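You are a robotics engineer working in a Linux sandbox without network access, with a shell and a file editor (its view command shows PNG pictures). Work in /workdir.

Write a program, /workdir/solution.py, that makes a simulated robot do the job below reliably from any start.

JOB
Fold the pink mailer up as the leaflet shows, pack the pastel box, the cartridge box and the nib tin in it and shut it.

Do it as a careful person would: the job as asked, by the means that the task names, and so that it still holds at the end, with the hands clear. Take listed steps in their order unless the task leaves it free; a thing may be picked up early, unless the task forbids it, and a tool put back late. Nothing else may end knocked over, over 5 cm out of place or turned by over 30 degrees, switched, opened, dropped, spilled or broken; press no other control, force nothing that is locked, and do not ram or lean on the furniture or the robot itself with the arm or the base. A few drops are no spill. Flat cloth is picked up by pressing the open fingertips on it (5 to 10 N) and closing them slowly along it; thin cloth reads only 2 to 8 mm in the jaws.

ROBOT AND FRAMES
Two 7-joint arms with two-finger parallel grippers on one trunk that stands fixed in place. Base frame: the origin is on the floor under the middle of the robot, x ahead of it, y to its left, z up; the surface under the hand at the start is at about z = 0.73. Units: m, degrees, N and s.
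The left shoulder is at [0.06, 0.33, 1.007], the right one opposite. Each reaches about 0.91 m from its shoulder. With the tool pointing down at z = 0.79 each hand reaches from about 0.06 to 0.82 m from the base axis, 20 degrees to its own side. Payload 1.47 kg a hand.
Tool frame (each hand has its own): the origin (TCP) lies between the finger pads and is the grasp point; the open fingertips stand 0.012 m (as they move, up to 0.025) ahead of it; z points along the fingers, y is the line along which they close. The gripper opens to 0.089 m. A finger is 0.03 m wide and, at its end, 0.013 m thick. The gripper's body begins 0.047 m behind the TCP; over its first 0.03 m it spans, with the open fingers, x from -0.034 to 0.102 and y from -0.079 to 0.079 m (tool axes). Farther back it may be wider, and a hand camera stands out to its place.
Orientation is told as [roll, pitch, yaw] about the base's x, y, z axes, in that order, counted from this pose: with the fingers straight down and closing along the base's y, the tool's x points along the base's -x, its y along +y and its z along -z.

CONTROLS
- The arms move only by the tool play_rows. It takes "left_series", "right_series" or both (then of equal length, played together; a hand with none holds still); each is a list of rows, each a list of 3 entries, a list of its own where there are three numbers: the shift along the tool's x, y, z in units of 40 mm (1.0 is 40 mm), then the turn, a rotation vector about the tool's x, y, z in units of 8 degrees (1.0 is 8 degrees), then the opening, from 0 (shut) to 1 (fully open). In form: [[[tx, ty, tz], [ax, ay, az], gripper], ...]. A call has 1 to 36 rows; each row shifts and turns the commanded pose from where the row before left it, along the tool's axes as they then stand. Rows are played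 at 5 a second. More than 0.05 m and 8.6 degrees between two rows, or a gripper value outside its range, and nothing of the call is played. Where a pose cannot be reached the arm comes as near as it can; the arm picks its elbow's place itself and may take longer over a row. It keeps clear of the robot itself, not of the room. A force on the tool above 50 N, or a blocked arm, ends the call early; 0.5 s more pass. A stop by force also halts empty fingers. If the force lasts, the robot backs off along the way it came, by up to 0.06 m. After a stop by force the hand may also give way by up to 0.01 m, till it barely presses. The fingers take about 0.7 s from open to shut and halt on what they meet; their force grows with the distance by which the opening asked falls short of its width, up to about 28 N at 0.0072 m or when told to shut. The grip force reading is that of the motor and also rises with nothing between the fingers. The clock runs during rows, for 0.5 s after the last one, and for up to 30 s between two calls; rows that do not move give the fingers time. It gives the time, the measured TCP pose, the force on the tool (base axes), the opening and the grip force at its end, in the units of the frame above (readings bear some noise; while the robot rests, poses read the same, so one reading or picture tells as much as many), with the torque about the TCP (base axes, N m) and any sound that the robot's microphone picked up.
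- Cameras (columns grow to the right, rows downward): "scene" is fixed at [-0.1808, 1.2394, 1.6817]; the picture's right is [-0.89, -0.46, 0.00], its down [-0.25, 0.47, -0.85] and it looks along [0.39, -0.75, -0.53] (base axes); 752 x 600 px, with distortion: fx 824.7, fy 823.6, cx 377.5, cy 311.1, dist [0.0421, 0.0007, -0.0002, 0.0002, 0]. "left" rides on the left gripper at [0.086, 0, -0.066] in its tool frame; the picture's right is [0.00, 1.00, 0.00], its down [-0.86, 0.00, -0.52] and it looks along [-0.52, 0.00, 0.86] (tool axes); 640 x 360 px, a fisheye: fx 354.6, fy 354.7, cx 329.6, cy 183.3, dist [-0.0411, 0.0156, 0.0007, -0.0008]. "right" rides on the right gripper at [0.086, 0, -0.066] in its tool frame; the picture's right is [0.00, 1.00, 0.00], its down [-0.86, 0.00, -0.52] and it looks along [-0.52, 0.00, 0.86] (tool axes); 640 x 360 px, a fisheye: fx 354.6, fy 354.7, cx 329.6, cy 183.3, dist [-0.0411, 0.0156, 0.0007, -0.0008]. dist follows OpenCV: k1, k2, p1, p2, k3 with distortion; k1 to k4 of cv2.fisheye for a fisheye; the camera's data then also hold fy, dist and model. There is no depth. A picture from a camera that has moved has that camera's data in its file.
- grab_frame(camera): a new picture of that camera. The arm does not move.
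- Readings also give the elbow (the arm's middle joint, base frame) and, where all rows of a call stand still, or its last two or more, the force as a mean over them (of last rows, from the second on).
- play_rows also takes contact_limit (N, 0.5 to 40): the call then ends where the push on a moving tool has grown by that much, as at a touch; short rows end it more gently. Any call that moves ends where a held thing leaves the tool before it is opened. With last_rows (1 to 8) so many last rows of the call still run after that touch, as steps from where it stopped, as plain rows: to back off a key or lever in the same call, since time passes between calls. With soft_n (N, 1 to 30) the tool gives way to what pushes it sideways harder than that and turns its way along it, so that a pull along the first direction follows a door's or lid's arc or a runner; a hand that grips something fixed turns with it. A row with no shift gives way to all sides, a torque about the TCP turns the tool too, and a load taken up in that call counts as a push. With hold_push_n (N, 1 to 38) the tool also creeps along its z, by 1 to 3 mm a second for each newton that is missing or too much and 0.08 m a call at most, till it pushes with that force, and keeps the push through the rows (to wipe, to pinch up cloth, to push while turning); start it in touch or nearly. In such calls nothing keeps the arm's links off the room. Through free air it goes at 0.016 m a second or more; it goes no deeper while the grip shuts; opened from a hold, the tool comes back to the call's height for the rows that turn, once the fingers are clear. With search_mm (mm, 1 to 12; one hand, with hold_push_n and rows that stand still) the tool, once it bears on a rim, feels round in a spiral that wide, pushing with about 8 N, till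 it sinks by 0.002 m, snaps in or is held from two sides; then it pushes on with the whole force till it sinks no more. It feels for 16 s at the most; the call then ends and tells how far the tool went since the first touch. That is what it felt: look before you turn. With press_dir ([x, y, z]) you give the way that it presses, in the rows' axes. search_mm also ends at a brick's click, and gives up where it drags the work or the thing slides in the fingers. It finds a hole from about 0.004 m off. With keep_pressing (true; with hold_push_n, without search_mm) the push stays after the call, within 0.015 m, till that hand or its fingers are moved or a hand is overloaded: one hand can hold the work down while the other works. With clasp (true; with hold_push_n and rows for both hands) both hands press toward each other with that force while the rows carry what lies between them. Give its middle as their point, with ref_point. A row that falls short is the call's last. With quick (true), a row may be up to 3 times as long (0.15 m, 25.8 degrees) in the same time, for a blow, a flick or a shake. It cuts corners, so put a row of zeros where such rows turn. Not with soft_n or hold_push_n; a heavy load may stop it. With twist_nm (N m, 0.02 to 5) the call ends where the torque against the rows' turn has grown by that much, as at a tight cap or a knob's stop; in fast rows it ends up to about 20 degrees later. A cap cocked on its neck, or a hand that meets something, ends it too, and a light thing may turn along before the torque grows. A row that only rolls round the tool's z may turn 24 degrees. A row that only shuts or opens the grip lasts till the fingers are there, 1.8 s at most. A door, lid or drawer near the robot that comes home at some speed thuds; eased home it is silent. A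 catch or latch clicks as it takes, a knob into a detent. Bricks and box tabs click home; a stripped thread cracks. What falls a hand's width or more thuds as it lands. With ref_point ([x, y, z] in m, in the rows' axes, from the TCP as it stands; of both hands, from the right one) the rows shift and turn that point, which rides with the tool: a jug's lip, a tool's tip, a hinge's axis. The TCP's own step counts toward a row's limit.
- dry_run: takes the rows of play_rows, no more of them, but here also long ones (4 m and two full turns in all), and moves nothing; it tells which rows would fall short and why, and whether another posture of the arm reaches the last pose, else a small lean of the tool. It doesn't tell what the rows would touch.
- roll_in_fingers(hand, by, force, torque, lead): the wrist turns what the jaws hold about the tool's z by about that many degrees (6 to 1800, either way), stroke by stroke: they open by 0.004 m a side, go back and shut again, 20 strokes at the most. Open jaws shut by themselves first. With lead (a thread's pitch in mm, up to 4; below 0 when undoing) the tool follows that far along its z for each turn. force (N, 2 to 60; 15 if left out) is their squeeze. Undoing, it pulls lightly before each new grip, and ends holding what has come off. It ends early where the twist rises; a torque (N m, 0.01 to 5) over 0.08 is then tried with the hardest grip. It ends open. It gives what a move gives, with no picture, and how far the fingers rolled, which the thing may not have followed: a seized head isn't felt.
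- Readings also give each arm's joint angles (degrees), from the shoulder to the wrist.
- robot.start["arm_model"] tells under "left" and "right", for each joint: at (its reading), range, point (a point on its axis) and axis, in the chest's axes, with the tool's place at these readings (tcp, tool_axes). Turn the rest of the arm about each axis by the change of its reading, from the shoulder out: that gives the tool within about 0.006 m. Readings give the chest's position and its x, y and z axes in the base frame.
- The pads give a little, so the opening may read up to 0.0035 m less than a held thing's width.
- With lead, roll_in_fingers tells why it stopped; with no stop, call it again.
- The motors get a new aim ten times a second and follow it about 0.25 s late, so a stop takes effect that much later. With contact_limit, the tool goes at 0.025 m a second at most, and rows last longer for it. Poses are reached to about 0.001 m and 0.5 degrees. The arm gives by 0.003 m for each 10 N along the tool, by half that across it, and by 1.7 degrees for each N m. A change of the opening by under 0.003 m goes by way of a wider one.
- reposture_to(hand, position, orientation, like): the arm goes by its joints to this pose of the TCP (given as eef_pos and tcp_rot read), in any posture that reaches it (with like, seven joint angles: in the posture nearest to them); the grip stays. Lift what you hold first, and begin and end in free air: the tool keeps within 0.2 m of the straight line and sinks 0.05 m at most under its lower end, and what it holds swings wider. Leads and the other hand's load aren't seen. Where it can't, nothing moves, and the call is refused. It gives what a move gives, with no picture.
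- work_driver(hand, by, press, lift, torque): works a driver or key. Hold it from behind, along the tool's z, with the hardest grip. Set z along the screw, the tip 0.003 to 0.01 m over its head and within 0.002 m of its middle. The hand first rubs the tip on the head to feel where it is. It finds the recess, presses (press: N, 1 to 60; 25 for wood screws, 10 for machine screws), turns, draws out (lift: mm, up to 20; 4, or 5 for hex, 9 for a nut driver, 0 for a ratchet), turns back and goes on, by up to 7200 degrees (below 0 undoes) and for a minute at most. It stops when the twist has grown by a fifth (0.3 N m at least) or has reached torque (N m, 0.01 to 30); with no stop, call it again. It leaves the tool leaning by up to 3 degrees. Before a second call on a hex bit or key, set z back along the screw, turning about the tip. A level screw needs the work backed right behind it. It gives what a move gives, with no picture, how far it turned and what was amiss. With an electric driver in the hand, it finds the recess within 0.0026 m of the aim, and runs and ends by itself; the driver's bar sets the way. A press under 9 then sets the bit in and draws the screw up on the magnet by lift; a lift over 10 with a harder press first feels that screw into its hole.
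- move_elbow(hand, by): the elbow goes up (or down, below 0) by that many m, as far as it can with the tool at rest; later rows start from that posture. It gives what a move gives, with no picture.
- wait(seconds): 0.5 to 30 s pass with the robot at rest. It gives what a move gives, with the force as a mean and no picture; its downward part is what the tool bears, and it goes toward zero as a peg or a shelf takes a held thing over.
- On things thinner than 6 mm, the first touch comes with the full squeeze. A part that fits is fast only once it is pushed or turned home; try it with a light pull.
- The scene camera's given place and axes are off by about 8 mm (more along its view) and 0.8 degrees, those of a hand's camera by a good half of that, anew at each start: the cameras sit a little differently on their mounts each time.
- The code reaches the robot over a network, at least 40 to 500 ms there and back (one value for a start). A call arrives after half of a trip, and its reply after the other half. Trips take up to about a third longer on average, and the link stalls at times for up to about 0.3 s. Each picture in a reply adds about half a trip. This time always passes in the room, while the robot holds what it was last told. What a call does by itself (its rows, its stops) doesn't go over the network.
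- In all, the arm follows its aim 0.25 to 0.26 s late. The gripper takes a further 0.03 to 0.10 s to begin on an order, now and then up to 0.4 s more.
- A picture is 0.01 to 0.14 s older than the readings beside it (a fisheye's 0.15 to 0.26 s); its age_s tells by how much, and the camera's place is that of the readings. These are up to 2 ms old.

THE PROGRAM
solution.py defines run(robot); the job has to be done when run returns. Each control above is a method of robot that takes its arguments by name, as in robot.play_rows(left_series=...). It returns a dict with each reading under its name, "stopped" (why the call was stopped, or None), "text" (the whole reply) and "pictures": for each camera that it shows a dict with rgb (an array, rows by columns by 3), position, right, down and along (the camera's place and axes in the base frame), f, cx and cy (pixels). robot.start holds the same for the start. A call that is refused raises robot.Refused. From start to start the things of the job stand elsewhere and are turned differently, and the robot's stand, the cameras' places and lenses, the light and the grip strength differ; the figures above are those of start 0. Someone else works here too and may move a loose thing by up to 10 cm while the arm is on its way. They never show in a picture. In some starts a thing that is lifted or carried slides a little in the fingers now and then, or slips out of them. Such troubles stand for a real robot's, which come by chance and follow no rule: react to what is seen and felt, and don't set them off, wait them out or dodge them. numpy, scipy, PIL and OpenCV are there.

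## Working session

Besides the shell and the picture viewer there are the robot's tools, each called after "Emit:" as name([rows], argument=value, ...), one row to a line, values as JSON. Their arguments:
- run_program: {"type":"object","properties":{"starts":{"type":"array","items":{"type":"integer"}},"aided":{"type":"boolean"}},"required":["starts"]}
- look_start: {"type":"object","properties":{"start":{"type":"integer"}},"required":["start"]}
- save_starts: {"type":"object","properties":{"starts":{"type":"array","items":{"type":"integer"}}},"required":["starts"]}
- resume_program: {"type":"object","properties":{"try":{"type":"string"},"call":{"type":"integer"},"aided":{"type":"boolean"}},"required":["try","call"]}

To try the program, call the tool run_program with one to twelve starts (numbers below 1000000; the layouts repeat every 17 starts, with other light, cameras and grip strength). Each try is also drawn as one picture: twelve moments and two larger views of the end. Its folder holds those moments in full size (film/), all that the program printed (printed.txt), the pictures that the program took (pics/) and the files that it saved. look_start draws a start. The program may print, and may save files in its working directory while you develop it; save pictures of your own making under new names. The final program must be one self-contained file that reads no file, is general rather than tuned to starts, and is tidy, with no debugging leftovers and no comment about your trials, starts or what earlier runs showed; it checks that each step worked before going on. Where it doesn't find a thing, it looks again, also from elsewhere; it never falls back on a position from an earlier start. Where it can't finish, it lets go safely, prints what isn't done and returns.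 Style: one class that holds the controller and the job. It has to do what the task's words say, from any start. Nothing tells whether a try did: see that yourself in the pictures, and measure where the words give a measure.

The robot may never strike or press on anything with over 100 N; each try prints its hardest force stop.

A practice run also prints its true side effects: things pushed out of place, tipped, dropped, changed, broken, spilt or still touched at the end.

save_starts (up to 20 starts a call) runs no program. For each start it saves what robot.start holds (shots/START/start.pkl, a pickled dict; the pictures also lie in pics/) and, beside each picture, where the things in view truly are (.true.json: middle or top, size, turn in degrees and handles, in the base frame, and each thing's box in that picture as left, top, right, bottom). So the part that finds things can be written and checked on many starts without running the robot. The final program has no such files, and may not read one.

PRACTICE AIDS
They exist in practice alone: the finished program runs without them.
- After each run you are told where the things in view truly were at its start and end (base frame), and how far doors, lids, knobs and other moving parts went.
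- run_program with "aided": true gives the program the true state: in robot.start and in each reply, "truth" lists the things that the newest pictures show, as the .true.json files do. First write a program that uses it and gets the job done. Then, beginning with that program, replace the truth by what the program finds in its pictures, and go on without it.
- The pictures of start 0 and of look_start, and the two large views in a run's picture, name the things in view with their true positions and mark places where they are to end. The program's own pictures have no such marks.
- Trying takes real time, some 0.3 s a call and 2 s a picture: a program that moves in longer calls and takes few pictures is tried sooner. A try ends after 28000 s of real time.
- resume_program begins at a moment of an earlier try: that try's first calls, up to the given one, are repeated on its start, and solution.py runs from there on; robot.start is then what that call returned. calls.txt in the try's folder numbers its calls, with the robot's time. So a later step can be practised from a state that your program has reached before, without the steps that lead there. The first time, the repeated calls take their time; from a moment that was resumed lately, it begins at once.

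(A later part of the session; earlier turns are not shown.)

```bash
cd /workdir; ls; wc -l job.py; cat mk.sh; sed -n 1,330p job.py
```

```text
__pycache__
aims
cam.py
core.py
dev.py
ed.py
geo0.py
grip.py
job.py
job_v1.py
job_v2.py
job_v3.py
job_v4.py
job_v5.py
job_v6.py
job_v7.py
kin.py
lg.sh
lib.py
mk.sh
mont.py
off.py
pics
push.py
runs
rv.py
shots
sim.py
solution.py
st.py
start0
t0.py
t1.py
t10.py
t11.py
t2.py
t3.py
t4.py
t5.py
t6.py
t7.py
t8.py
t9.py
v
1428 job.py
#!/bin/bash
# mk.sh final | log | dev N
cd /workdir
if [ "$1" = final ]; then grep -v "self.debug" job.py > solution.py
elif [ "$1" = log ]; then (cat job.py; grep -v "^from job" dev.py; printf "\n\ndef run(robot):\n    Dev(robot).go(${2:-10})\n") > solution.py
else printf "import sys\nsys.path.insert(0, '/workdir')\nfrom dev import Dev\n\n\ndef run(robot):\n    Dev(robot).go($2)\n" > solution.py; fi
import re
from collections import namedtuple
from contextlib import suppress
from itertools import product

import cv2
import numpy as np
from scipy import ndimage
from scipy.optimize import minimize
from scipy.spatial.transform import Rotation

Pose = namedtuple('Pose', 'p R gap step', defaults=(25,))
Frame = namedtuple('Frame', 'origin axes')
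Picture = namedtuple('Picture', 'hand lens camera tint kind blush')

HANDS = ('left', 'right')
OTHER = {'left': 'right', 'right': 'left'}
SIDE = {'left': -1, 'right': 1}
SHOULDER = {'left': np.array([60., 330., 0.]), 'right': np.array([60., -330., 0.])}
UP = np.array([0., 0., 1.])
TOOL_DOWN = np.diag([-1., 1., -1.])
OPEN = 88.8
CARD = 2.6
LID_LEAN = 6

THINGS = {'pastel box': (78, 50, 18), 'cartridge box': (58, 40, 17), 'nib tin': (60, 36, 17)}

# The flat blank in mm: x to its right side, y toward its lid, from the middle of its floor.
# Each panel has its parent and its outline, which runs anticlockwise and begins with the crease.
PANELS = {
    'floor': (None, [(-88, -49), (88, -49), (88, 49), (-88, 49)]),
    'front wall': ('floor', [(85, -49), (-85, -49), (-85, -104), (-10, -104), (-7, -97), (0, -94), (7, -97), (10, -104),
                             (85, -104)]),
    'back wall': ('floor', [(-85, 49), (85, 49), (85, 104), (-85, 104)]),
    'lid': ('back wall', [(-77.3, 104), (77.3, 104), (77.3, 198.5), (-77.3, 198.5)]),
    'tuck': ('lid', [(-73, 198.5), (73, 198.5), (73, 228), (70.5, 238), (63, 245.5), (53, 248), (-53, 248), (-63, 245.5),
                     (-70.5, 238), (-73, 228)]),
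    'right front ear': ('front wall', [(85, -51.5), (85, -102), (106, -100.5), (130, -85), (130, -56), (126, -52)]),
    'right back ear': ('back wall', [(85, 102), (85, 51.5), (126, 52), (130, 56), (130, 85), (106, 100.5)]),
    'right outer wall': ('floor', [(88, 50), (88, -50), (143, -50), (143, 50)]),
    'right wall top': ('right outer wall', [(143, 46.5), (143, -46.5), (150, -46.5), (150, 46.5)]),
    'right inner wall': ('right wall top', [(150, 46.5), (150, -46.5), (203.5, -43), (203.5, -10), (205.5, -9), (205.5, 9),
                                            (203.5, 10), (203.5, 43)]),
    'right wing': ('lid', [(77.3, 192), (77.3, 107), (92, 110), (107, 124), (123.5, 148), (123.5, 177)])}
PANELS.update({name.replace('right', 'left'):
               (parent.replace('right', 'left'), [(-x, y) for x, y in ring[1::-1] + ring[:1:-1]])
               for name, (parent, ring) in PANELS.items() if 'right' in name})
HALF_OUTLINE = [(85, -104), (85, -102), (106, -100.5), (130, -85), (130, -51), (143, -50), (150, -46.5), (203.5, -43),
                (203.5, 43), (150, 46.5), (143, 50), (130, 51), (130, 85), (106, 100.5), (85, 103), (77.3, 107),
                (92, 110), (107, 124), (123.5, 148), (123.5, 177), (77.3, 192), (73, 198.5), (73, 228), (67, 242),
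                (53, 248)]
OUTLINE = np.array(HALF_OUTLINE + [(-x, y) for x, y in HALF_OUTLINE[::-1]])
# Where a finger can push the blank: x, y, the middle heading of the push and how far it may stray from that.
PINS = [(145, 57.3, 225, 45), (145, -57.3, 135, 45), (112, 108, 182, 42), (92.3, 198.8, 216, 36), (183, 51.5, 266, 10),
        (183, -51.5, 94, 10), (45, -110.8, 90, 10), (30, 254.8, 270, 10), (218.5, 28, 180, 10), (218.5, -28, 180, 10)]
BALANCE = 49j
GYRATION = 122
CELL = 4
MAP_CORNER = 100 - 800j
MAP_SHAPE = (250, 400)
MAP = MAP_CORNER + CELL * (np.arange(MAP_SHAPE[0])[:, None] + 0.5 + 1j * (np.arange(MAP_SHAPE[1]) + 0.5))


def require(condition, trouble):
    if not condition:
        raise RuntimeError(trouble)


def vec(*values):
    return np.array(values, float)


def cos(angle):
    return np.cos(np.radians(angle))


def sin(angle):
    return np.sin(np.radians(angle))


def heading(angle):
    return vec(cos(angle), sin(angle), 0)


def azimuth(v):
    return np.degrees(np.arctan2(v[1], v[0]))


def wrap(angle):
    return (angle + 180) % 360 - 180


def flat(v):
    """A point or direction as a complex number in the table's plane."""
    return complex(v[0], v[1])


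def turn(axis, angle):
    return Rotation.from_rotvec(np.asarray(axis, float) * angle, degrees=True).as_matrix()


def rotvec(R):
    return Rotation.from_matrix(R).as_rotvec(degrees=True)


def ahead(gap):
    """How far the fingertips stand ahead of the TCP at this opening."""
    return np.sqrt(55 ** 2 - (gap / 2 - 8.9) ** 2) - 29.85


def tip(pose):
    return pose.p + pose.R[:, 2] * ahead(pose.gap)


def shifted(pose, by, step=25):
    return Pose(pose.p + by, pose.R, pose.gap, step)


def point(frame, *local):
    return frame.origin + frame.axes @ vec(*local)


def inner(frame, x, y, angle):
    """A frame that stands at (x, y) of another, turned by the angle."""
    return Frame(point(frame, x, y, 0), frame.axes @ turn(UP, angle))


def stance(frame, spot, camera, lean=(0, 0), gap=0, part=(0, 0), step=25):
    """The pose that puts a part of the fingertips (an offset from their middle) on a spot of the frame.

    camera is the heading of the camera's side, lean how far the wrist leans toward the frame's x and y.
    """
    side, up = frame.axes @ heading(camera), frame.axes[:, 2]
    tilt = turn(np.cross(up, frame.axes @ vec(*lean, 0)), 1)
    R = tilt @ np.stack([side, np.cross(side, up), -up], 1)
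    return Pose(point(frame, *spot) - tilt @ frame.axes @ vec(*part, 0) - R[:, 2] * ahead(gap), R, gap, step)


def swung(pose, hinge, angle, step=25):
    """The pose carried round a crease: the frame's y axis, turning from its x toward its z."""
    spin, pivot = turn(np.cross(hinge.axes[:, 0], hinge.axes[:, 2]), angle), point(hinge, 0, 0, CARD / 2)
    return Pose(pivot + spin @ (pose.p - pivot), spin @ pose.R, pose.gap, step)


def on_flap(angle, length, depth):
    """Where an upright finger's inner edge stands to hold a flap at this angle, reaching so deep past its end."""
    reach = (length * cos(angle), length * sin(angle) - depth) if angle < 90 else \
        ((length - depth) * cos(angle), (length - depth) * sin(angle))
    return reach[0] + CARD / 2 * sin(angle), 0, reach[1] + CARD / 2 * (1 - cos(angle))


def along_outline(corners, spacing):
    """Evenly spaced points round a polygon, as complex numbers."""
    ring = np.r_[corners, corners[:1]] @ (1, 1j)
    run = np.r_[0, np.cumsum(abs(np.diff(ring)))]
    return np.interp(np.arange(0, run[-1], spacing), run, ring)


def footprint(frame, outline, margin=0):
    """The cells of the map that an outline in this frame covers, or comes within the margin of."""
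    cells = (flat(frame.origin) + flat(frame.axes[:, 0]) * (outline @ (1, 1j)) - MAP_CORNER) / CELL
    mask = cv2.fillPoly(np.zeros(MAP_SHAPE, np.uint8), [np.c_[cells.imag, cells.real].astype(np.int32)], 1)
    return distances(mask > 0) <= margin


def sample_map(chart, spots):
    cells = (np.asarray(spots) - MAP_CORNER) / CELL
    return chart[np.clip(cells.real.astype(int), 0, MAP_SHAPE[0] - 1), np.clip(cells.imag.astype(int), 0, MAP_SHAPE[1] - 1)]


def distances(mask):
    return CELL * ndimage.distance_transform_edt(~mask)


def base_of(name):
    return vec((1, 1), (1, -1), (-1, -1), (-1, 1)) * THINGS[name][:2] / 2


def edge_marks(spacing):
    """Points along all panels' edges: each one's panel, its place and the edge's direction."""
    marks = []
    for number, (_, ring) in enumerate(PANELS.values()):
        for a, b in zip(ring, ring[1:] + ring[:1]):
            edge = vec(*b, 0) - vec(*a, 0)
            count = max(1, round(np.linalg.norm(edge) / spacing))
            marks += [(number, vec(*a, 0) + edge * (k + 0.5) / count, edge / np.linalg.norm(edge)) for k in range(count)]
    return [np.array(column) for column in zip(*marks)]


MARK_PANEL, MARK_PLACE, MARK_WAY = edge_marks(5)


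def panel_frames(box, folds):
    """The origins and axes that carry the flat panels to their places, for these angles of the creases."""
    frames = {None: Frame(point(box, 0, 0, CARD / 2), box.axes)}
    for name, (parent, ring) in PANELS.items():
        start, crease = vec(*ring[0], 0), vec(*ring[1], 0) - vec(*ring[0], 0)
        frames[name] = frames[parent]
        if folds.get(name):
            spin = turn(crease / np.linalg.norm(crease), folds[name])
            frames[name] = Frame(point(frames[parent], *(start - spin @ start)), frames[parent].axes @ spin)
    return Frame(*(np.array(column[1:]) for column in zip(*frames.values())))


def project(picture, mount, points):
    """The pixels of points in a hand's fisheye, whose mount is off by this shift and turn."""
    f, fy, cx, cy, dist = picture.lens
    seen = ((points - picture.camera.origin) @ picture.camera.axes - mount[:3]) @ turn(mount[3:], 1)
    radius = np.hypot(seen[..., 0], seen[..., 1]) + 1e-9
    angle = np.arctan2(radius, seen[..., 2])
    angle *= np.polyval([*dist[::-1], 1], np.minimum(angle, 1.4) ** 2)
    return seen[..., :2] * (angle / radius)[..., None] * (f, fy) + (cx, cy)


def mark_pixels(picture, mount, frames, ahead_by=0):
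    """Where the edge marks show, each on the face turned to the camera, and which face that is."""
    facing = np.sign(((picture.camera.origin - frames.origin) * frames.axes[:, :, 2]).sum(1))[MARK_PANEL]
    places = MARK_PLACE + ahead_by * MARK_WAY + np.outer(facing, UP * CARD / 2)
    return project(picture, mount, frames.origin[MARK_PANEL] + np.einsum('nij,nj->ni', frames.axes[MARK_PANEL], places)), facing


def silhouette(picture, pixels):
    mask = np.zeros(picture.kind.shape, np.uint8)
    for number in range(len(PANELS)):
        cv2.fillPoly(mask, [np.round(8 * pixels[MARK_PANEL == number]).astype(np.int32)], 1, shift=3)
    return mask


def sample(image, pixels, order=0):
    return ndimage.map_coordinates(image, [pixels[..., 1], pixels[..., 0]], order=order)


def match_edges(picture, mount, frames, reach):
    """Pairs marks on the mailer's silhouette with steps from pink to wood: gives the marks, normals and pixels."""
    pixels, facing = mark_pixels(picture, mount, frames)
    way = mark_pixels(picture, mount, frames, 1)[0] - pixels
    normals = way[:, ::-1] * (-1, 1) * (facing / np.linalg.norm(way, axis=1))[:, None]
    mask = silhouette(picture, pixels)
    marks = np.flatnonzero(sum(sample(mask, pixels + k * normals) for k in (2.5, 4, 6)) == 0)
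    offsets = np.arange(-reach - 6, reach + 7)
    lines = pixels[marks, None] + offsets[:, None] * normals[marks, None]
    kind, blush = sample(picture.kind, lines), sample(picture.blush, lines, 1)
    slope = np.maximum(0, np.roll(blush, 1, 1) - np.roll(blush, -1, 1))
    step = (np.roll(kind, 3, 1) > 0) & (np.roll(kind, -5, 1) < 0) & (abs(offsets) <= reach)
    merit = step * slope * (1 - 0.5 * (offsets / reach) ** 2)
    around = slope ** 2 * (abs(offsets - offsets[merit.argmax(1), None]) <= 2)
    found = merit.max(1, initial=0) > 0
    marks, shift = marks[found], around[found] @ offsets / around[found].sum(1)
    return marks, normals[marks], pixels[marks] + shift[:, None] * normals[marks]


def coloured(picture, name, glare):
    """The pixels that have a thing's colour; with glare, also the whitish ones that adjoin them."""
    red, blue, light = np.moveaxis(picture.tint, -1, 0)
    mask = {'pastel box': (blue > 0.45) & (red < -0.26) & (light > -1.2),
            'cartridge box': (red > -0.33) & ((blue < -0.28) | (red < -0.11) & (blue < 0.2) & (light > 0.3)) & (red < 0.05),
            'nib tin': (red < -0.44) & (blue < 0.27) & (light > -1)}[name]
    if glare:
        mask = ndimage.binary_dilation(mask, iterations=30, mask=(red < -0.09) & (light > -0.4))
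    return cv2.morphologyEx(mask.astype(np.uint8), cv2.MORPH_CLOSE, np.ones((5, 5), np.uint8))


def pushes():
    """Each push of the blank: the finger's spot, its way in, the push's direction and the blank's turn per mm."""
    found = []
    for x, y, middle, spread in PINS:
        for angle in np.linspace(middle - spread, middle + spread, 2 * (spread // 10) + 1):
            push = np.array([complex(x, y), complex(cos(middle), sin(middle)), complex(cos(angle), sin(angle))])
            found += [push, -push.conj()]
    spot, inward, direction = np.array(found).T
    return spot, inward, direction, ((spot - BALANCE).conj() * direction).imag / GYRATION ** 2


def pushed(middle, yaw, direction, curve, length):
    """Where a push leaves the blank's middle of balance, and its yaw in radians."""
    swing = curve * length
    return middle + direction * np.exp(1j * (yaw + swing / 2)) * length * np.sinc(swing / 2 / np.pi), yaw + swing


class MailerJob:
    def __init__(self, robot):
        self.robot = robot
        self.reply = robot.start
        self.aim = {hand: self.measured(hand) for hand in HANDS}
        self.table = Frame(vec(0, 0, 730), np.eye(3))
        self.wood = {}
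        self.mount = {hand: np.zeros(6) for hand in HANDS}
        self.box = None
        self.folds = {}
        self.things = {}
        self.parked = set()
        self.busy = set()
        self.load = {}
        self.clicks = 0

    # Controller

    def measured(self, hand):
        R = Rotation.from_euler('xyz', self.reply[hand + '_tcp_rot'], degrees=True).as_matrix() @ TOOL_DOWN
        return Pose(1000 * vec(*self.reply[hand + '_eef_pos']), R, 1000 * self.reply[hand + '_finger_gap'])

    def force(self, hand):
        return vec(*self.reply.get(hand + '_mean force', self.reply[hand + '_contact_force']))

    def route(self, hand, poses, swing=6):
        """One pose a row, from the present aim through the given poses."""
        path = [self.aim[hand]]
        for goal in poses:
            start = path[-1]
            spin = rotvec(start.R.T @ goal.R)
            rows = max(np.linalg.norm(goal.p - start.p) / goal.step, np.linalg.norm(spin) / swing)
            rows = max(1, int(np.ceil(rows - 1e-3)))
            path += [Pose(start.p + (goal.p - start.p) * k / rows, start.R @ turn(spin, k / rows), goal.gap, goal.step)
                     for k in range(1, rows + 1)]
        return path[1:]

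    def rows(self, hand, path):
        return [[(a.R.T @ (b.p - a.p) / 40).tolist(), (rotvec(a.R.T @ b.R) / 8).tolist(),
                 float(np.clip(b.gap / OPEN, 0, 1))] for a, b in zip([self.aim[hand]] + path, path)]

    def slacken(self, *hands):
        """After a stop the robot aims at the poses where the hands are."""
        for hand in hands:
            self.aim[hand] = self.measured(hand)._replace(gap=self.aim[hand].gap)

    def send(self, hand, path, **options):
        """Plays the rows; gives why they ended early, if they did."""
        self.reply = self.robot.play_rows(**{hand + '_series': self.rows(hand, path)}, **options)
        self.clicks += 'click' in self.reply['text']
        self.aim[hand] = path[-1]
```

```bash
cd /workdir; sed -n 330,720p job.py
```

```text
        self.aim[hand] = path[-1]
        if self.reply['stopped']:
            self.slacken(*HANDS)
        elif 'short by' in self.reply['text']:
            self.slacken(hand)
            return 'out of reach'
        return self.reply['stopped']

    def move(self, hand, *poses, swing=6, rest=0, **options):
        """Moves through the poses; gives None, or why the hand did not get there.

        Any stop slackens both hands, so a holding hand then takes up its aim again. The move goes on where card only slid
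        off a finger, and once after a jolt from a loose thing.
        """
        path, jolts = self.route(hand, poses, swing), 0
        path += [path[-1]] * rest
        for _ in range(12):
            holding = self.aim[OTHER[hand]]
            trouble = self.send(hand, path[:36], **options)
            stopped, text = self.reply['stopped'], self.reply['text']
            if stopped and OTHER[hand] in self.busy:
                self.send(OTHER[hand], self.route(OTHER[hand], [self.aim[OTHER[hand]]] * 5 + [holding._replace(step=4)]))
            if hand in self.load and abs(self.measured(hand).gap - self.load[hand]) > 6:
                del self.load[hand]
                return 'dropped'
            row = re.search(r'row (\d+).*(left the tool|after the stop\);)', text) if stopped else None
            jolts += bool(row) and row[2] != 'left the tool'
            if row and jolts < 2:
                remaining = path[min(int(row[1]), len(path)) - 1:]
                path = self.route(hand, [remaining[0]._replace(step=min(8, remaining[0].step))], swing) + remaining[1:]
            elif stopped or len(path) <= 36:
                return trouble
            else:
                path = self.route(hand, path[36:], swing)
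        return 'stopped again and again'

    def home(self, hand, pose):
        """Goes to a pose in free air by the joints, in the arm's natural posture."""
        outward = azimuth(pose.p - SHOULDER[hand])
        like = [SIDE[hand] * outward, 10, 0, 120, 0, 50, -SIDE[hand] * wrap(azimuth(pose.R[:, 0]) - outward)]
        angles = Rotation.from_matrix(pose.R @ TOOL_DOWN).as_euler('xyz', degrees=True)
        pose = pose._replace(gap=self.aim[hand].gap)
        with suppress(self.robot.Refused):
            self.reply = self.robot.reposture_to(hand=hand, position=(pose.p / 1000).tolist(),
                                                 orientation=angles.tolist(), like=like)
            self.aim[hand] = pose
            if not self.reply['stopped'] and np.linalg.norm(self.measured(hand).p - pose.p) < 10:
                return
            self.slacken(*HANDS)
        self.move(hand, pose)

    def upright(self, hand, pose, height):
        axis = np.cross(pose.R[:, 2], -UP)
        R = turn(axis / max(np.linalg.norm(axis), 1e-9), np.degrees(np.arccos(min(1, -pose.R[2, 2])))) @ pose.R
        spot = tip(pose)
        spot[2] = max(spot[2], self.table.origin[2] + height)
        reach = (spot - SHOULDER[hand]) * (1, 1, 0)
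        spot -= reach * max(0, 1 - (700 - max(0, spot[2] - 830) / 3) / np.linalg.norm(reach))
        return Pose(spot + UP * ahead(pose.gap), R, pose.gap, 50)

    def fly(self, hand, goal, height, later=0, rest=0):
        """Rises to the height, turns the way that the wrist allows, crosses over and eases down to the goal."""
        a, b = self.upright(hand, self.aim[hand], height), self.upright(hand, goal, height)
        out_a, out_b = azimuth(a.p - SHOULDER[hand]), azimuth(b.p - SHOULDER[hand])
        twist = -SIDE[hand] * self.reply[hand + '_joint angles'][6]
        twist += wrap(azimuth(a.R[:, 0]) - out_a - twist)
        spin = wrap(azimuth(b.R[:, 0]) + later - out_b) - later - twist + wrap(out_b - out_a)
        rows = int(max(1, np.ceil(abs(spin) / 22), np.ceil(np.linalg.norm(b.p - a.p) / 50)))
        across = [Pose(a.p + (b.p - a.p) * k / rows, turn(UP, spin * k / rows) @ a.R, goal.gap, 50)
                  for k in range(1, rows + 1)]
        drop = tip(b)[2] - tip(goal)[2]
        down = [shifted(goal, UP * rise, 45) for rise in (drop, 70, 40, 20, 7, 0) if rise <= drop + 1e-6]
        return self.move(hand, a, a, *across, *down, swing=22.5, rest=rest, quick=True)

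    def splay(self, hand):
        """How far the upper arm has rolled from its natural posture; far from it, joints run out of range."""
        return abs(self.reply[hand + '_joint angles'][2])

    def make_way(self, hand):
        """Takes an idle hand far to its own side, where the arm also has room to swing back into its natural posture."""
        rest = stance(self.table, (400, -430 * SIDE[hand], 280), -90 * SIDE[hand], gap=OPEN)
        if hand not in self.busy:
            if np.linalg.norm(self.aim[hand].p - rest.p) > 20:
                self.fly(hand, rest, 280)
            if self.splay(hand) > 24:
                self.home(hand, rest)

    def limber(self, hand, limit=45):
        if self.splay(hand) > limit:
            self.make_way(hand)

    def trim(self, hand, pose):
        """Stands truly at a pose in free air; gives the offset of the aim that this takes."""
        offset = np.zeros(3)
        for _ in range(3):
            self.move(hand, shifted(pose, offset, pose.step), rest=1)
            miss = pose.p - self.measured(hand).p
            if np.linalg.norm(miss) < 1.2:
                break
            offset += np.clip(miss, -5, 5)
        return offset

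    def land(self, hand, pose, sink):
        """The poses that set the fingers down gently and push them in by sink, without a sideways thrust."""
        back = heading(azimuth(SHOULDER[hand] - pose.p))
        return [shifted(pose, 5 * UP, 8), shifted(pose, -2 * UP, 2), shifted(pose, (0.3 * back - UP) * sink, 2.5)]

    def hold(self, hand, pose, height, push=28):
        """Pins the card to the table with the shut fingers."""
        self.busy.add(hand)
        self.fly(hand, shifted(pose, -100 * pose.R[:, 2]), height)
        self.move(hand, shifted(pose, -20 * pose.R[:, 2], 20), *self.land(hand, pose, 5), rest=1)
        for tries in range(6):
            felt = self.force(hand)
            if tries > 1 and abs(felt[2] - push) < 5:
                break
            more = vec(felt[0] / 4, felt[1] / 4, (felt[2] - push) / 3)
            self.move(hand, shifted(self.aim[hand], np.clip(more, -6, 6), 2.5), rest=1)

    def dwell(self, seconds):
        """A crease takes its set only if it is held for a while."""
        self.reply = self.robot.wait(seconds=seconds)

    def press(self, hand, toward, newtons, give=0.4, most=12):
        """Moves on toward something till it pushes back with this force; tells whether it does."""
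        for _ in range(6):
            missing = newtons + self.force(hand) @ toward
            if abs(missing) < max(1, 0.2 * newtons):
                return True
            more = np.clip(missing * give, -3, min(3, most))
            most -= more
            if abs(more) < 0.2 or self.move(hand, shifted(self.aim[hand], toward * more, 1.5), rest=2):
                break
        return False

    # Seeing

    def picture(self, hand):
        return self.develop(hand, self.robot.grab_frame(camera=hand)['pictures'][hand])

    def develop(self, hand, shot):
        """Tells each pixel's tint against the table's wood, and whether it is pink (1), wood (-1) or neither."""
        rgb = shot['rgb'].astype(np.float32) + 4
        red, green, blue = np.moveaxis(np.log(cv2.GaussianBlur(rgb, (0, 0), 0.8)), -1, 0)
        tint = np.dstack([red - green, blue - green, green])
        if hand not in self.wood:
            self.wood[hand] = np.median(tint[(red - blue > 0.35) & (green - blue > 0.12) & (red - green > 0.08)], 0)
        tint -= self.wood[hand]
        lit = tint[..., 2] > -1.1
        pink = lit & (abs(tint[..., 0] - 0.15) < 0.25) & (abs(tint[..., 1] - 0.39) < 0.19)
        wood = lit & (abs(tint[..., 0] - 0.03) < 0.14) & (abs(tint[..., 1]) < 0.18)
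        camera = Frame(1000 * vec(*shot['position']), np.c_[shot['right'], shot['down'], shot['along']])
        return Picture(hand, [shot[key] for key in ('f', 'fy', 'cx', 'cy', 'dist')], camera, tint,
                       pink.astype(np.int8) - wood, rgb[..., 2] - rgb[..., 1] * np.exp(self.wood[hand][1]))

    def from_above(self, picture, image, height=0):
        """An image of the picture's size, laid out on the map of the table."""
        spots = np.dstack([MAP.real, MAP.imag, np.full(MAP_SHAPE, self.table.origin[2] + height)])
        return sample(image, project(picture, self.mount[picture.hand], spots))

    def agreement(self, pictures, box, folds):
        """How many more pink pixels than wood pixels the mailer would cover."""
        frames = panel_frames(box, folds)
        return sum(int(p.kind[silhouette(p, mark_pixels(p, self.mount[p.hand], frames)[0]) > 0].sum()) for p in pictures)

    def search(self, pictures, guesses):
        """The mailer's rough place: the best that a climb from any of the guesses (x, y, yaw) leads to."""
        def climb(guess, rounds):
            return minimize(lambda place: -self.agreement(pictures, inner(self.table, *place), self.folds), guess,
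                            method='Nelder-Mead', options={'maxfev': rounds, 'xatol': 1, 'fatol': 50, 'initial_simplex':
                                                           guess + np.r_[np.zeros((1, 3)), np.diag([30, 30, 12])]})
        best = min((climb(vec(*guess), 45) for guess in guesses), key=lambda result: result.fun)
        return inner(self.table, *climb(best.x, 120).x)

    def fit(self, sittings, slack=None, calibrate=False):
        """Fits the mailer's edges to pictures; gives the share of found edges that agree, and its place's doubt in mm.

        Each sitting is a rough place and the pictures taken of it there; the last one tells where it is now.
        slack holds how many degrees each crease may be off. With calibrate, the cameras' mounts are fitted too.
        """
        slack = slack or {}
        places = [(*box.origin[:2], azimuth(box.axes[:, 0])) for box, _ in sittings]
        state = np.r_[self.mount['left'], self.mount['right'], [self.folds.get(name, 0) for name in slack], np.ravel(places)]
        expected = np.r_[np.zeros(12), state[12:]]
        spread = np.r_[([4] * 3 + [0.45] * 3) * 2, list(slack.values()), [15, 15, 6] * len(places)]
        free = np.arange(0 if calibrate else 12, len(state))

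        def views(state):
            folds = {**self.folds, **dict(zip(slack, state[12:]))}
            for place, (_, pictures) in zip(state[12 + len(slack):].reshape(-1, 3), sittings):
                frames = panel_frames(inner(self.table, *place), folds)
                yield from ((p, state[:12].reshape(2, 6)[HANDS.index(p.hand)], frames) for p in pictures)

        def misses(state):
            return np.concatenate([((mark_pixels(*view)[0][marks] - pixels) * normals).sum(1)
                                   for view, (marks, normals, pixels) in zip(views(state), matches)])
        for reach in (18, 14, 10, 7, 5, 4, 4):
            matches = [match_edges(*view, reach) for view in views(state)]
            miss = misses(state)
            slopes = np.stack([misses(state + 0.1 * (np.arange(len(state)) == k)) - miss for k in free], 1) / 0.1
            step = np.zeros(len(free))
            for _ in range(4):
                weight = 1 / (1 + ((miss + slopes @ step) * 5 / reach) ** 2)
                doubt = np.linalg.inv((slopes.T * weight) @ slopes + np.diag(spread[free] ** -2.))
                step = -doubt @ ((slopes.T * weight) @ miss + ((state - expected) / spread ** 2)[free])
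            state[free] += step
        self.mount = dict(zip(HANDS, state[:12].reshape(2, 6)))
        self.folds.update(zip(slack, state[12:]))
        self.box = inner(self.table, *state[-3:])
        self.debug = state, matches, misses(state), np.sqrt(np.diag(doubt))
        matches = [match_edges(*view, 14) for view in views(state)]
        miss = misses(state)
        return (abs(miss) < 2).sum() / (len(miss) + 1), np.sqrt(np.diag(doubt)[-3:] @ (1, 1, 2))

    def find_thing(self, pictures, name, likeness=0.75, rise=0):
        """A thing's frame on the table, from the coloured patch that is most like its silhouette; None if none is."""
        size = vec(*THINGS[name])
        corners = np.array([(x, y, z) for x, y in base_of(name) for z in (rise, rise + size[2])])
        best = likeness, None
        for picture, glare in product(pictures, (False, True)):
            labels = cv2.connectedComponents(coloured(picture, name, glare))[1]
            spread = self.from_above(picture, labels, size[2])
            for label in np.flatnonzero(abs(np.bincount(spread.ravel()) * CELL ** 2 / size[0] / size[1] - 1.35) < 0.7):
                hull = cv2.convexHull(np.argwhere(labels == label)[:, ::-1].astype(np.float32))
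                middle = MAP[spread == label].mean()

                def unlikeness(place):
                    frame = inner(self.table, *place)
                    pixels = project(picture, self.mount[picture.hand], frame.origin + corners @ frame.axes.T)
                    outline = cv2.convexHull(pixels.astype(np.float32))
                    shared = cv2.intersectConvexConvex(hull, outline)[0]
                    return -shared / (cv2.contourArea(hull) + cv2.contourArea(outline) - shared)
                guess = min((vec(middle.real, middle.imag, yaw) for yaw in range(0, 180, 10)), key=unlikeness)
                result = minimize(unlikeness, guess, method='Nelder-Mead', options={
                    'xatol': 0.1, 'initial_simplex': guess + np.r_[np.zeros((1, 3)), np.diag([4, 4, 6])]})
                if -result.fun > best[0]:
                    best = -result.fun, inner(self.table, *result.x)
        self.debug = best[0]
        return best[1]

    def snap(self, hand, pose, height):
        """Takes a picture from this pose, with the fingers open and the hand at rest."""
        self.fly(hand, pose._replace(gap=OPEN), height, rest=2)
        return self.picture(hand)

    def circle(self, middle, height):
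        """Three pairs of pictures of the table round a spot, each pair with the hands turned another way."""
        pairs = []
        for along, camera in ((-170, 180), (0, 90), (70, 0)):
            for hand in HANDS:
                spot = (np.clip(middle.real + along, 310, 570), middle.imag - 175 * SIDE[hand], height)
                self.limber(hand, 40)
                self.fly(hand, stance(self.table, spot, -SIDE[hand] * camera, gap=OPEN), height, rest=2)
            pairs.append([self.picture(hand) for hand in HANDS])
        return pairs

    def find_blank(self, pictures):
        """The flat blank's rough place: the pink patch that lies in the table's plane, so that all pictures agree on it."""
        votes = sum(self.from_above(p, p.kind) for p in pictures)
        labels, count = ndimage.label(votes > 1)
        require(count, 'the mailer is not to be seen')
        middle = MAP[labels == 1 + np.bincount(labels.ravel(), votes.ravel() ** 2)[1:].argmax()].mean()
        origins = {yaw: middle - BALANCE * flat(heading(yaw)) for yaw in range(0, 360, 45)}
        return self.search(pictures, [(origin.real, origin.imag, yaw) for yaw, origin in origins.items()])

    def calibrate(self, middle, height):
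        """Finds the flat blank, and by it how the cameras truly sit on the hands; gives the pictures."""
        for _ in range(3):
            pairs = self.circle(middle, height)
            guess = self.find_blank(pairs[0] + pairs[1])
            sittings = [(self.search(pair, [(*guess.origin[:2], azimuth(guess.axes[:, 0]))]), pair) for pair in pairs]
            share, doubt = self.fit(sittings, calibrate=True)
            if share > 0.8 and doubt < 2:
                return sum(pairs, [])
            self.mount = {hand: np.zeros(6) for hand in HANDS}
            middle, height = (middle + flat(guess.origin)) / 2, 300
        raise RuntimeError('the flat mailer was not found')

    def bare_table(self, pictures, height):
        """The cells of the map where most pictures show wood or the blank at this height."""
        blank, votes = footprint(self.box, OUTLINE, 40), 0
        for picture in pictures:
            dark = ndimage.label(picture.tint[..., 2] < -0.8)[0]
            fingers = ndimage.binary_dilation(np.isin(dark, dark[-1][dark[-1] > 0]), iterations=4)
            kind = self.from_above(picture, picture.kind, height)
            votes += self.from_above(picture, ~fingers, height) * np.where((kind < 0) | (kind > 0) & blank, 1, -1)
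        return votes > 0

    def survey(self):
        """Finds the blank and the things, the table's front edge and all that stands in the way on it."""
        pictures = self.calibrate(500 - 65j, 300)
        for name in THINGS:
            self.things[name] = self.find_thing(pictures, name) or self.seek(name)
        table = ndimage.binary_opening(self.bare_table(pictures, 0), np.ones((4, 4)))
        self.edge = np.median(MAP.real[table.argmax(0), 0][abs(MAP.imag[0] + 65) < 300]) - CELL / 2
        free = self.bare_table(pictures, 8) | (MAP.real < self.edge + 24) | footprint(self.box, OUTLINE)
        for name, frame in self.things.items():
            free |= footprint(frame, base_of(name), 16)
        self.blocked = ndimage.binary_opening(~free, np.ones((3, 3)))

    def seek(self, name, near=None):
        """Looks for a thing near where it was, and then all over the table."""
        spots = [] if near is None else [('left', near)]
        spots += [(hand, complex(x, -y * SIDE[hand])) for hand in HANDS for y in (100, 340) for x in (400, 620)]
        for hand, spot in spots:
            if hand in self.busy:
                continue
            frame = self.find_thing([self.overlook(hand, spot)], name)
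            if frame:
                return frame
        raise RuntimeError(f'the {name} was not found')

    def overlook(self, hand, spot, height=280):
        """A picture of the table round a spot, from high on the hand's own side."""
        reach = spot - 90j * SIDE[hand] - flat(SHOULDER[hand])
        spot = flat(SHOULDER[hand]) + reach * np.clip(abs(reach), 300, 590) / abs(reach)
        self.make_way(OTHER[hand])
        self.limber(hand)
        return self.snap(hand, stance(self.table, (spot.real, spot.imag, height), -90 * SIDE[hand]), height)

    def locate(self, hand, creases=(), y=-70):
        """Looks at the mailer from beside it: measures these creases and corrects its place."""
        self.limber(hand, 55)
        for lift in (0, 60, 110):
            pose = stance(self.half(hand), (140 + lift / 3, y, 185 + lift), y / 2)
            pictures = [self.snap(hand, pose, 110)]
            guess, known = self.box, dict(self.folds)
            for name in creases:
                self.folds[name] = max(self.folds[name] + np.arange(-120, 16, 5), key=lambda angle: self.agreement(
                    pictures, guess, {**self.folds, name: max(angle, -20)}) - 4 * abs(angle - self.folds[name]))
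            if lift:
                guess = self.search(pictures, [(*guess.origin[:2], azimuth(guess.axes[:, 0]))])
            share, doubt = self.fit([(guess, pictures)], {name: 8 for name in self.folds})
            if share > 0.7 and doubt < 2.5:
                self.folds = {**known, **{name: self.folds[name] for name in creases}}
                return
            self.box, self.folds = guess, known
        raise RuntimeError('the mailer was lost from sight')

    # Carrying the things

    def grip_pose(self, frame, size, grip, gap, rise=0, step=25):
        """The jaws across a thing's upper part; grip is their place along it and their lean along and across it."""
        along, lean, roll = grip
        height = max(size[2] - 8, 3 + 15 * sin(abs(lean)) + (size[1] / 2 + 20) * sin(abs(roll)))
        return stance(frame, (along, 0, height + rise), 0, (lean, roll), gap, step=step)

    def strain(self, hand, pose):
        """By how much a pose at the table overtaxes the arm or crowds the room, roughly in mm."""
        wrist = flat(tip(pose) - 295 * pose.R[:, 2] - SHOULDER[hand])
        twist = wrap(azimuth(pose.R[:, 0]) - np.angle(wrist, True))
        lens = flat(pose.p + pose.R @ (100, 0, -70))
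        crowded = 40 - self.clearance(np.array(lens)) if lens.real > pose.p[0] + 30 else 0
        return sum(max(0, excess) for excess in (abs(wrist) - 685, 270 - abs(wrist), 2 * (abs(twist) - 150), crowded))

    def reckon_room(self, without=None):
        blocked = self.blocked.copy()
        for name, frame in self.things.items():
            if name != without:
                blocked |= footprint(frame, base_of(name))
        self.room = distances(blocked)

    def parking(self, name, hand):
        """How well each cell of the map suits for a thing to wait in while the mailer is folded: 0 at best."""
        self.reckon_room(name)
        margins = [self.clearance(MAP + 30) - 46, self.clearance(MAP - 30) - 46, self.room - 60, MAP.real - self.edge - 80,
                   distances(footprint(self.box, OUTLINE)) - 70, sample_map(distances(self.blocked), MAP - 100j) - 30]
        for arm in {'left', hand}:
            reach = abs(MAP - 40j - flat(SHOULDER[arm]))
            margins += [685 - reach, reach - 320]
        apart = np.minimum(abs(MAP - self.site), abs(MAP - self.bench)) - 295
        return np.minimum(0, np.min(margins, 0)) + np.minimum(0, apart) * (1 if hand == 'left' else 0.02)

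    def packing_grip(self, name):
        """The thing's frame, turned the better way for the grip by which it is packed, that grip and its strain."""
        size = THINGS[name]
        grip = size[0] / 2 - 20, 12, 0
        return min(((frame, grip, self.strain('left', self.grip_pose(frame, size, grip, OPEN)))
                    for frame in (inner(self.things[name], 0, 0, flip) for flip in (0, 180))), key=lambda option: option[2])

    def plan_parking(self, name):
        """The hand, the frames from and to, and the grip that move a thing out of the way with the least strain."""
        size, options = THINGS[name], []
        for hand in HANDS:
            merit = self.parking(name, hand) - 0.01 * abs(MAP - flat(self.things[name].origin))
            spot = MAP.ravel()[merit.argmax()]
            for flip, yaw, lean, roll in product((0, 180), (-90, 90), (0, 12, -12, 22, -22, 30, -30), (0, 8, -8)):
                ends = inner(self.things[name], 0, 0, flip), inner(self.table, spot.real, spot.imag, yaw)
                cost = sum(self.strain(hand, self.grip_pose(end, size, (0, lean, roll), OPEN)) for end in ends)
                options.append((cost + 0.3 * abs(lean) + 2 * abs(roll) + 50 * (hand == 'right'), hand, *ends, (0, lean, roll)))
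        return min(options, key=lambda option: option[0])[1:]
```

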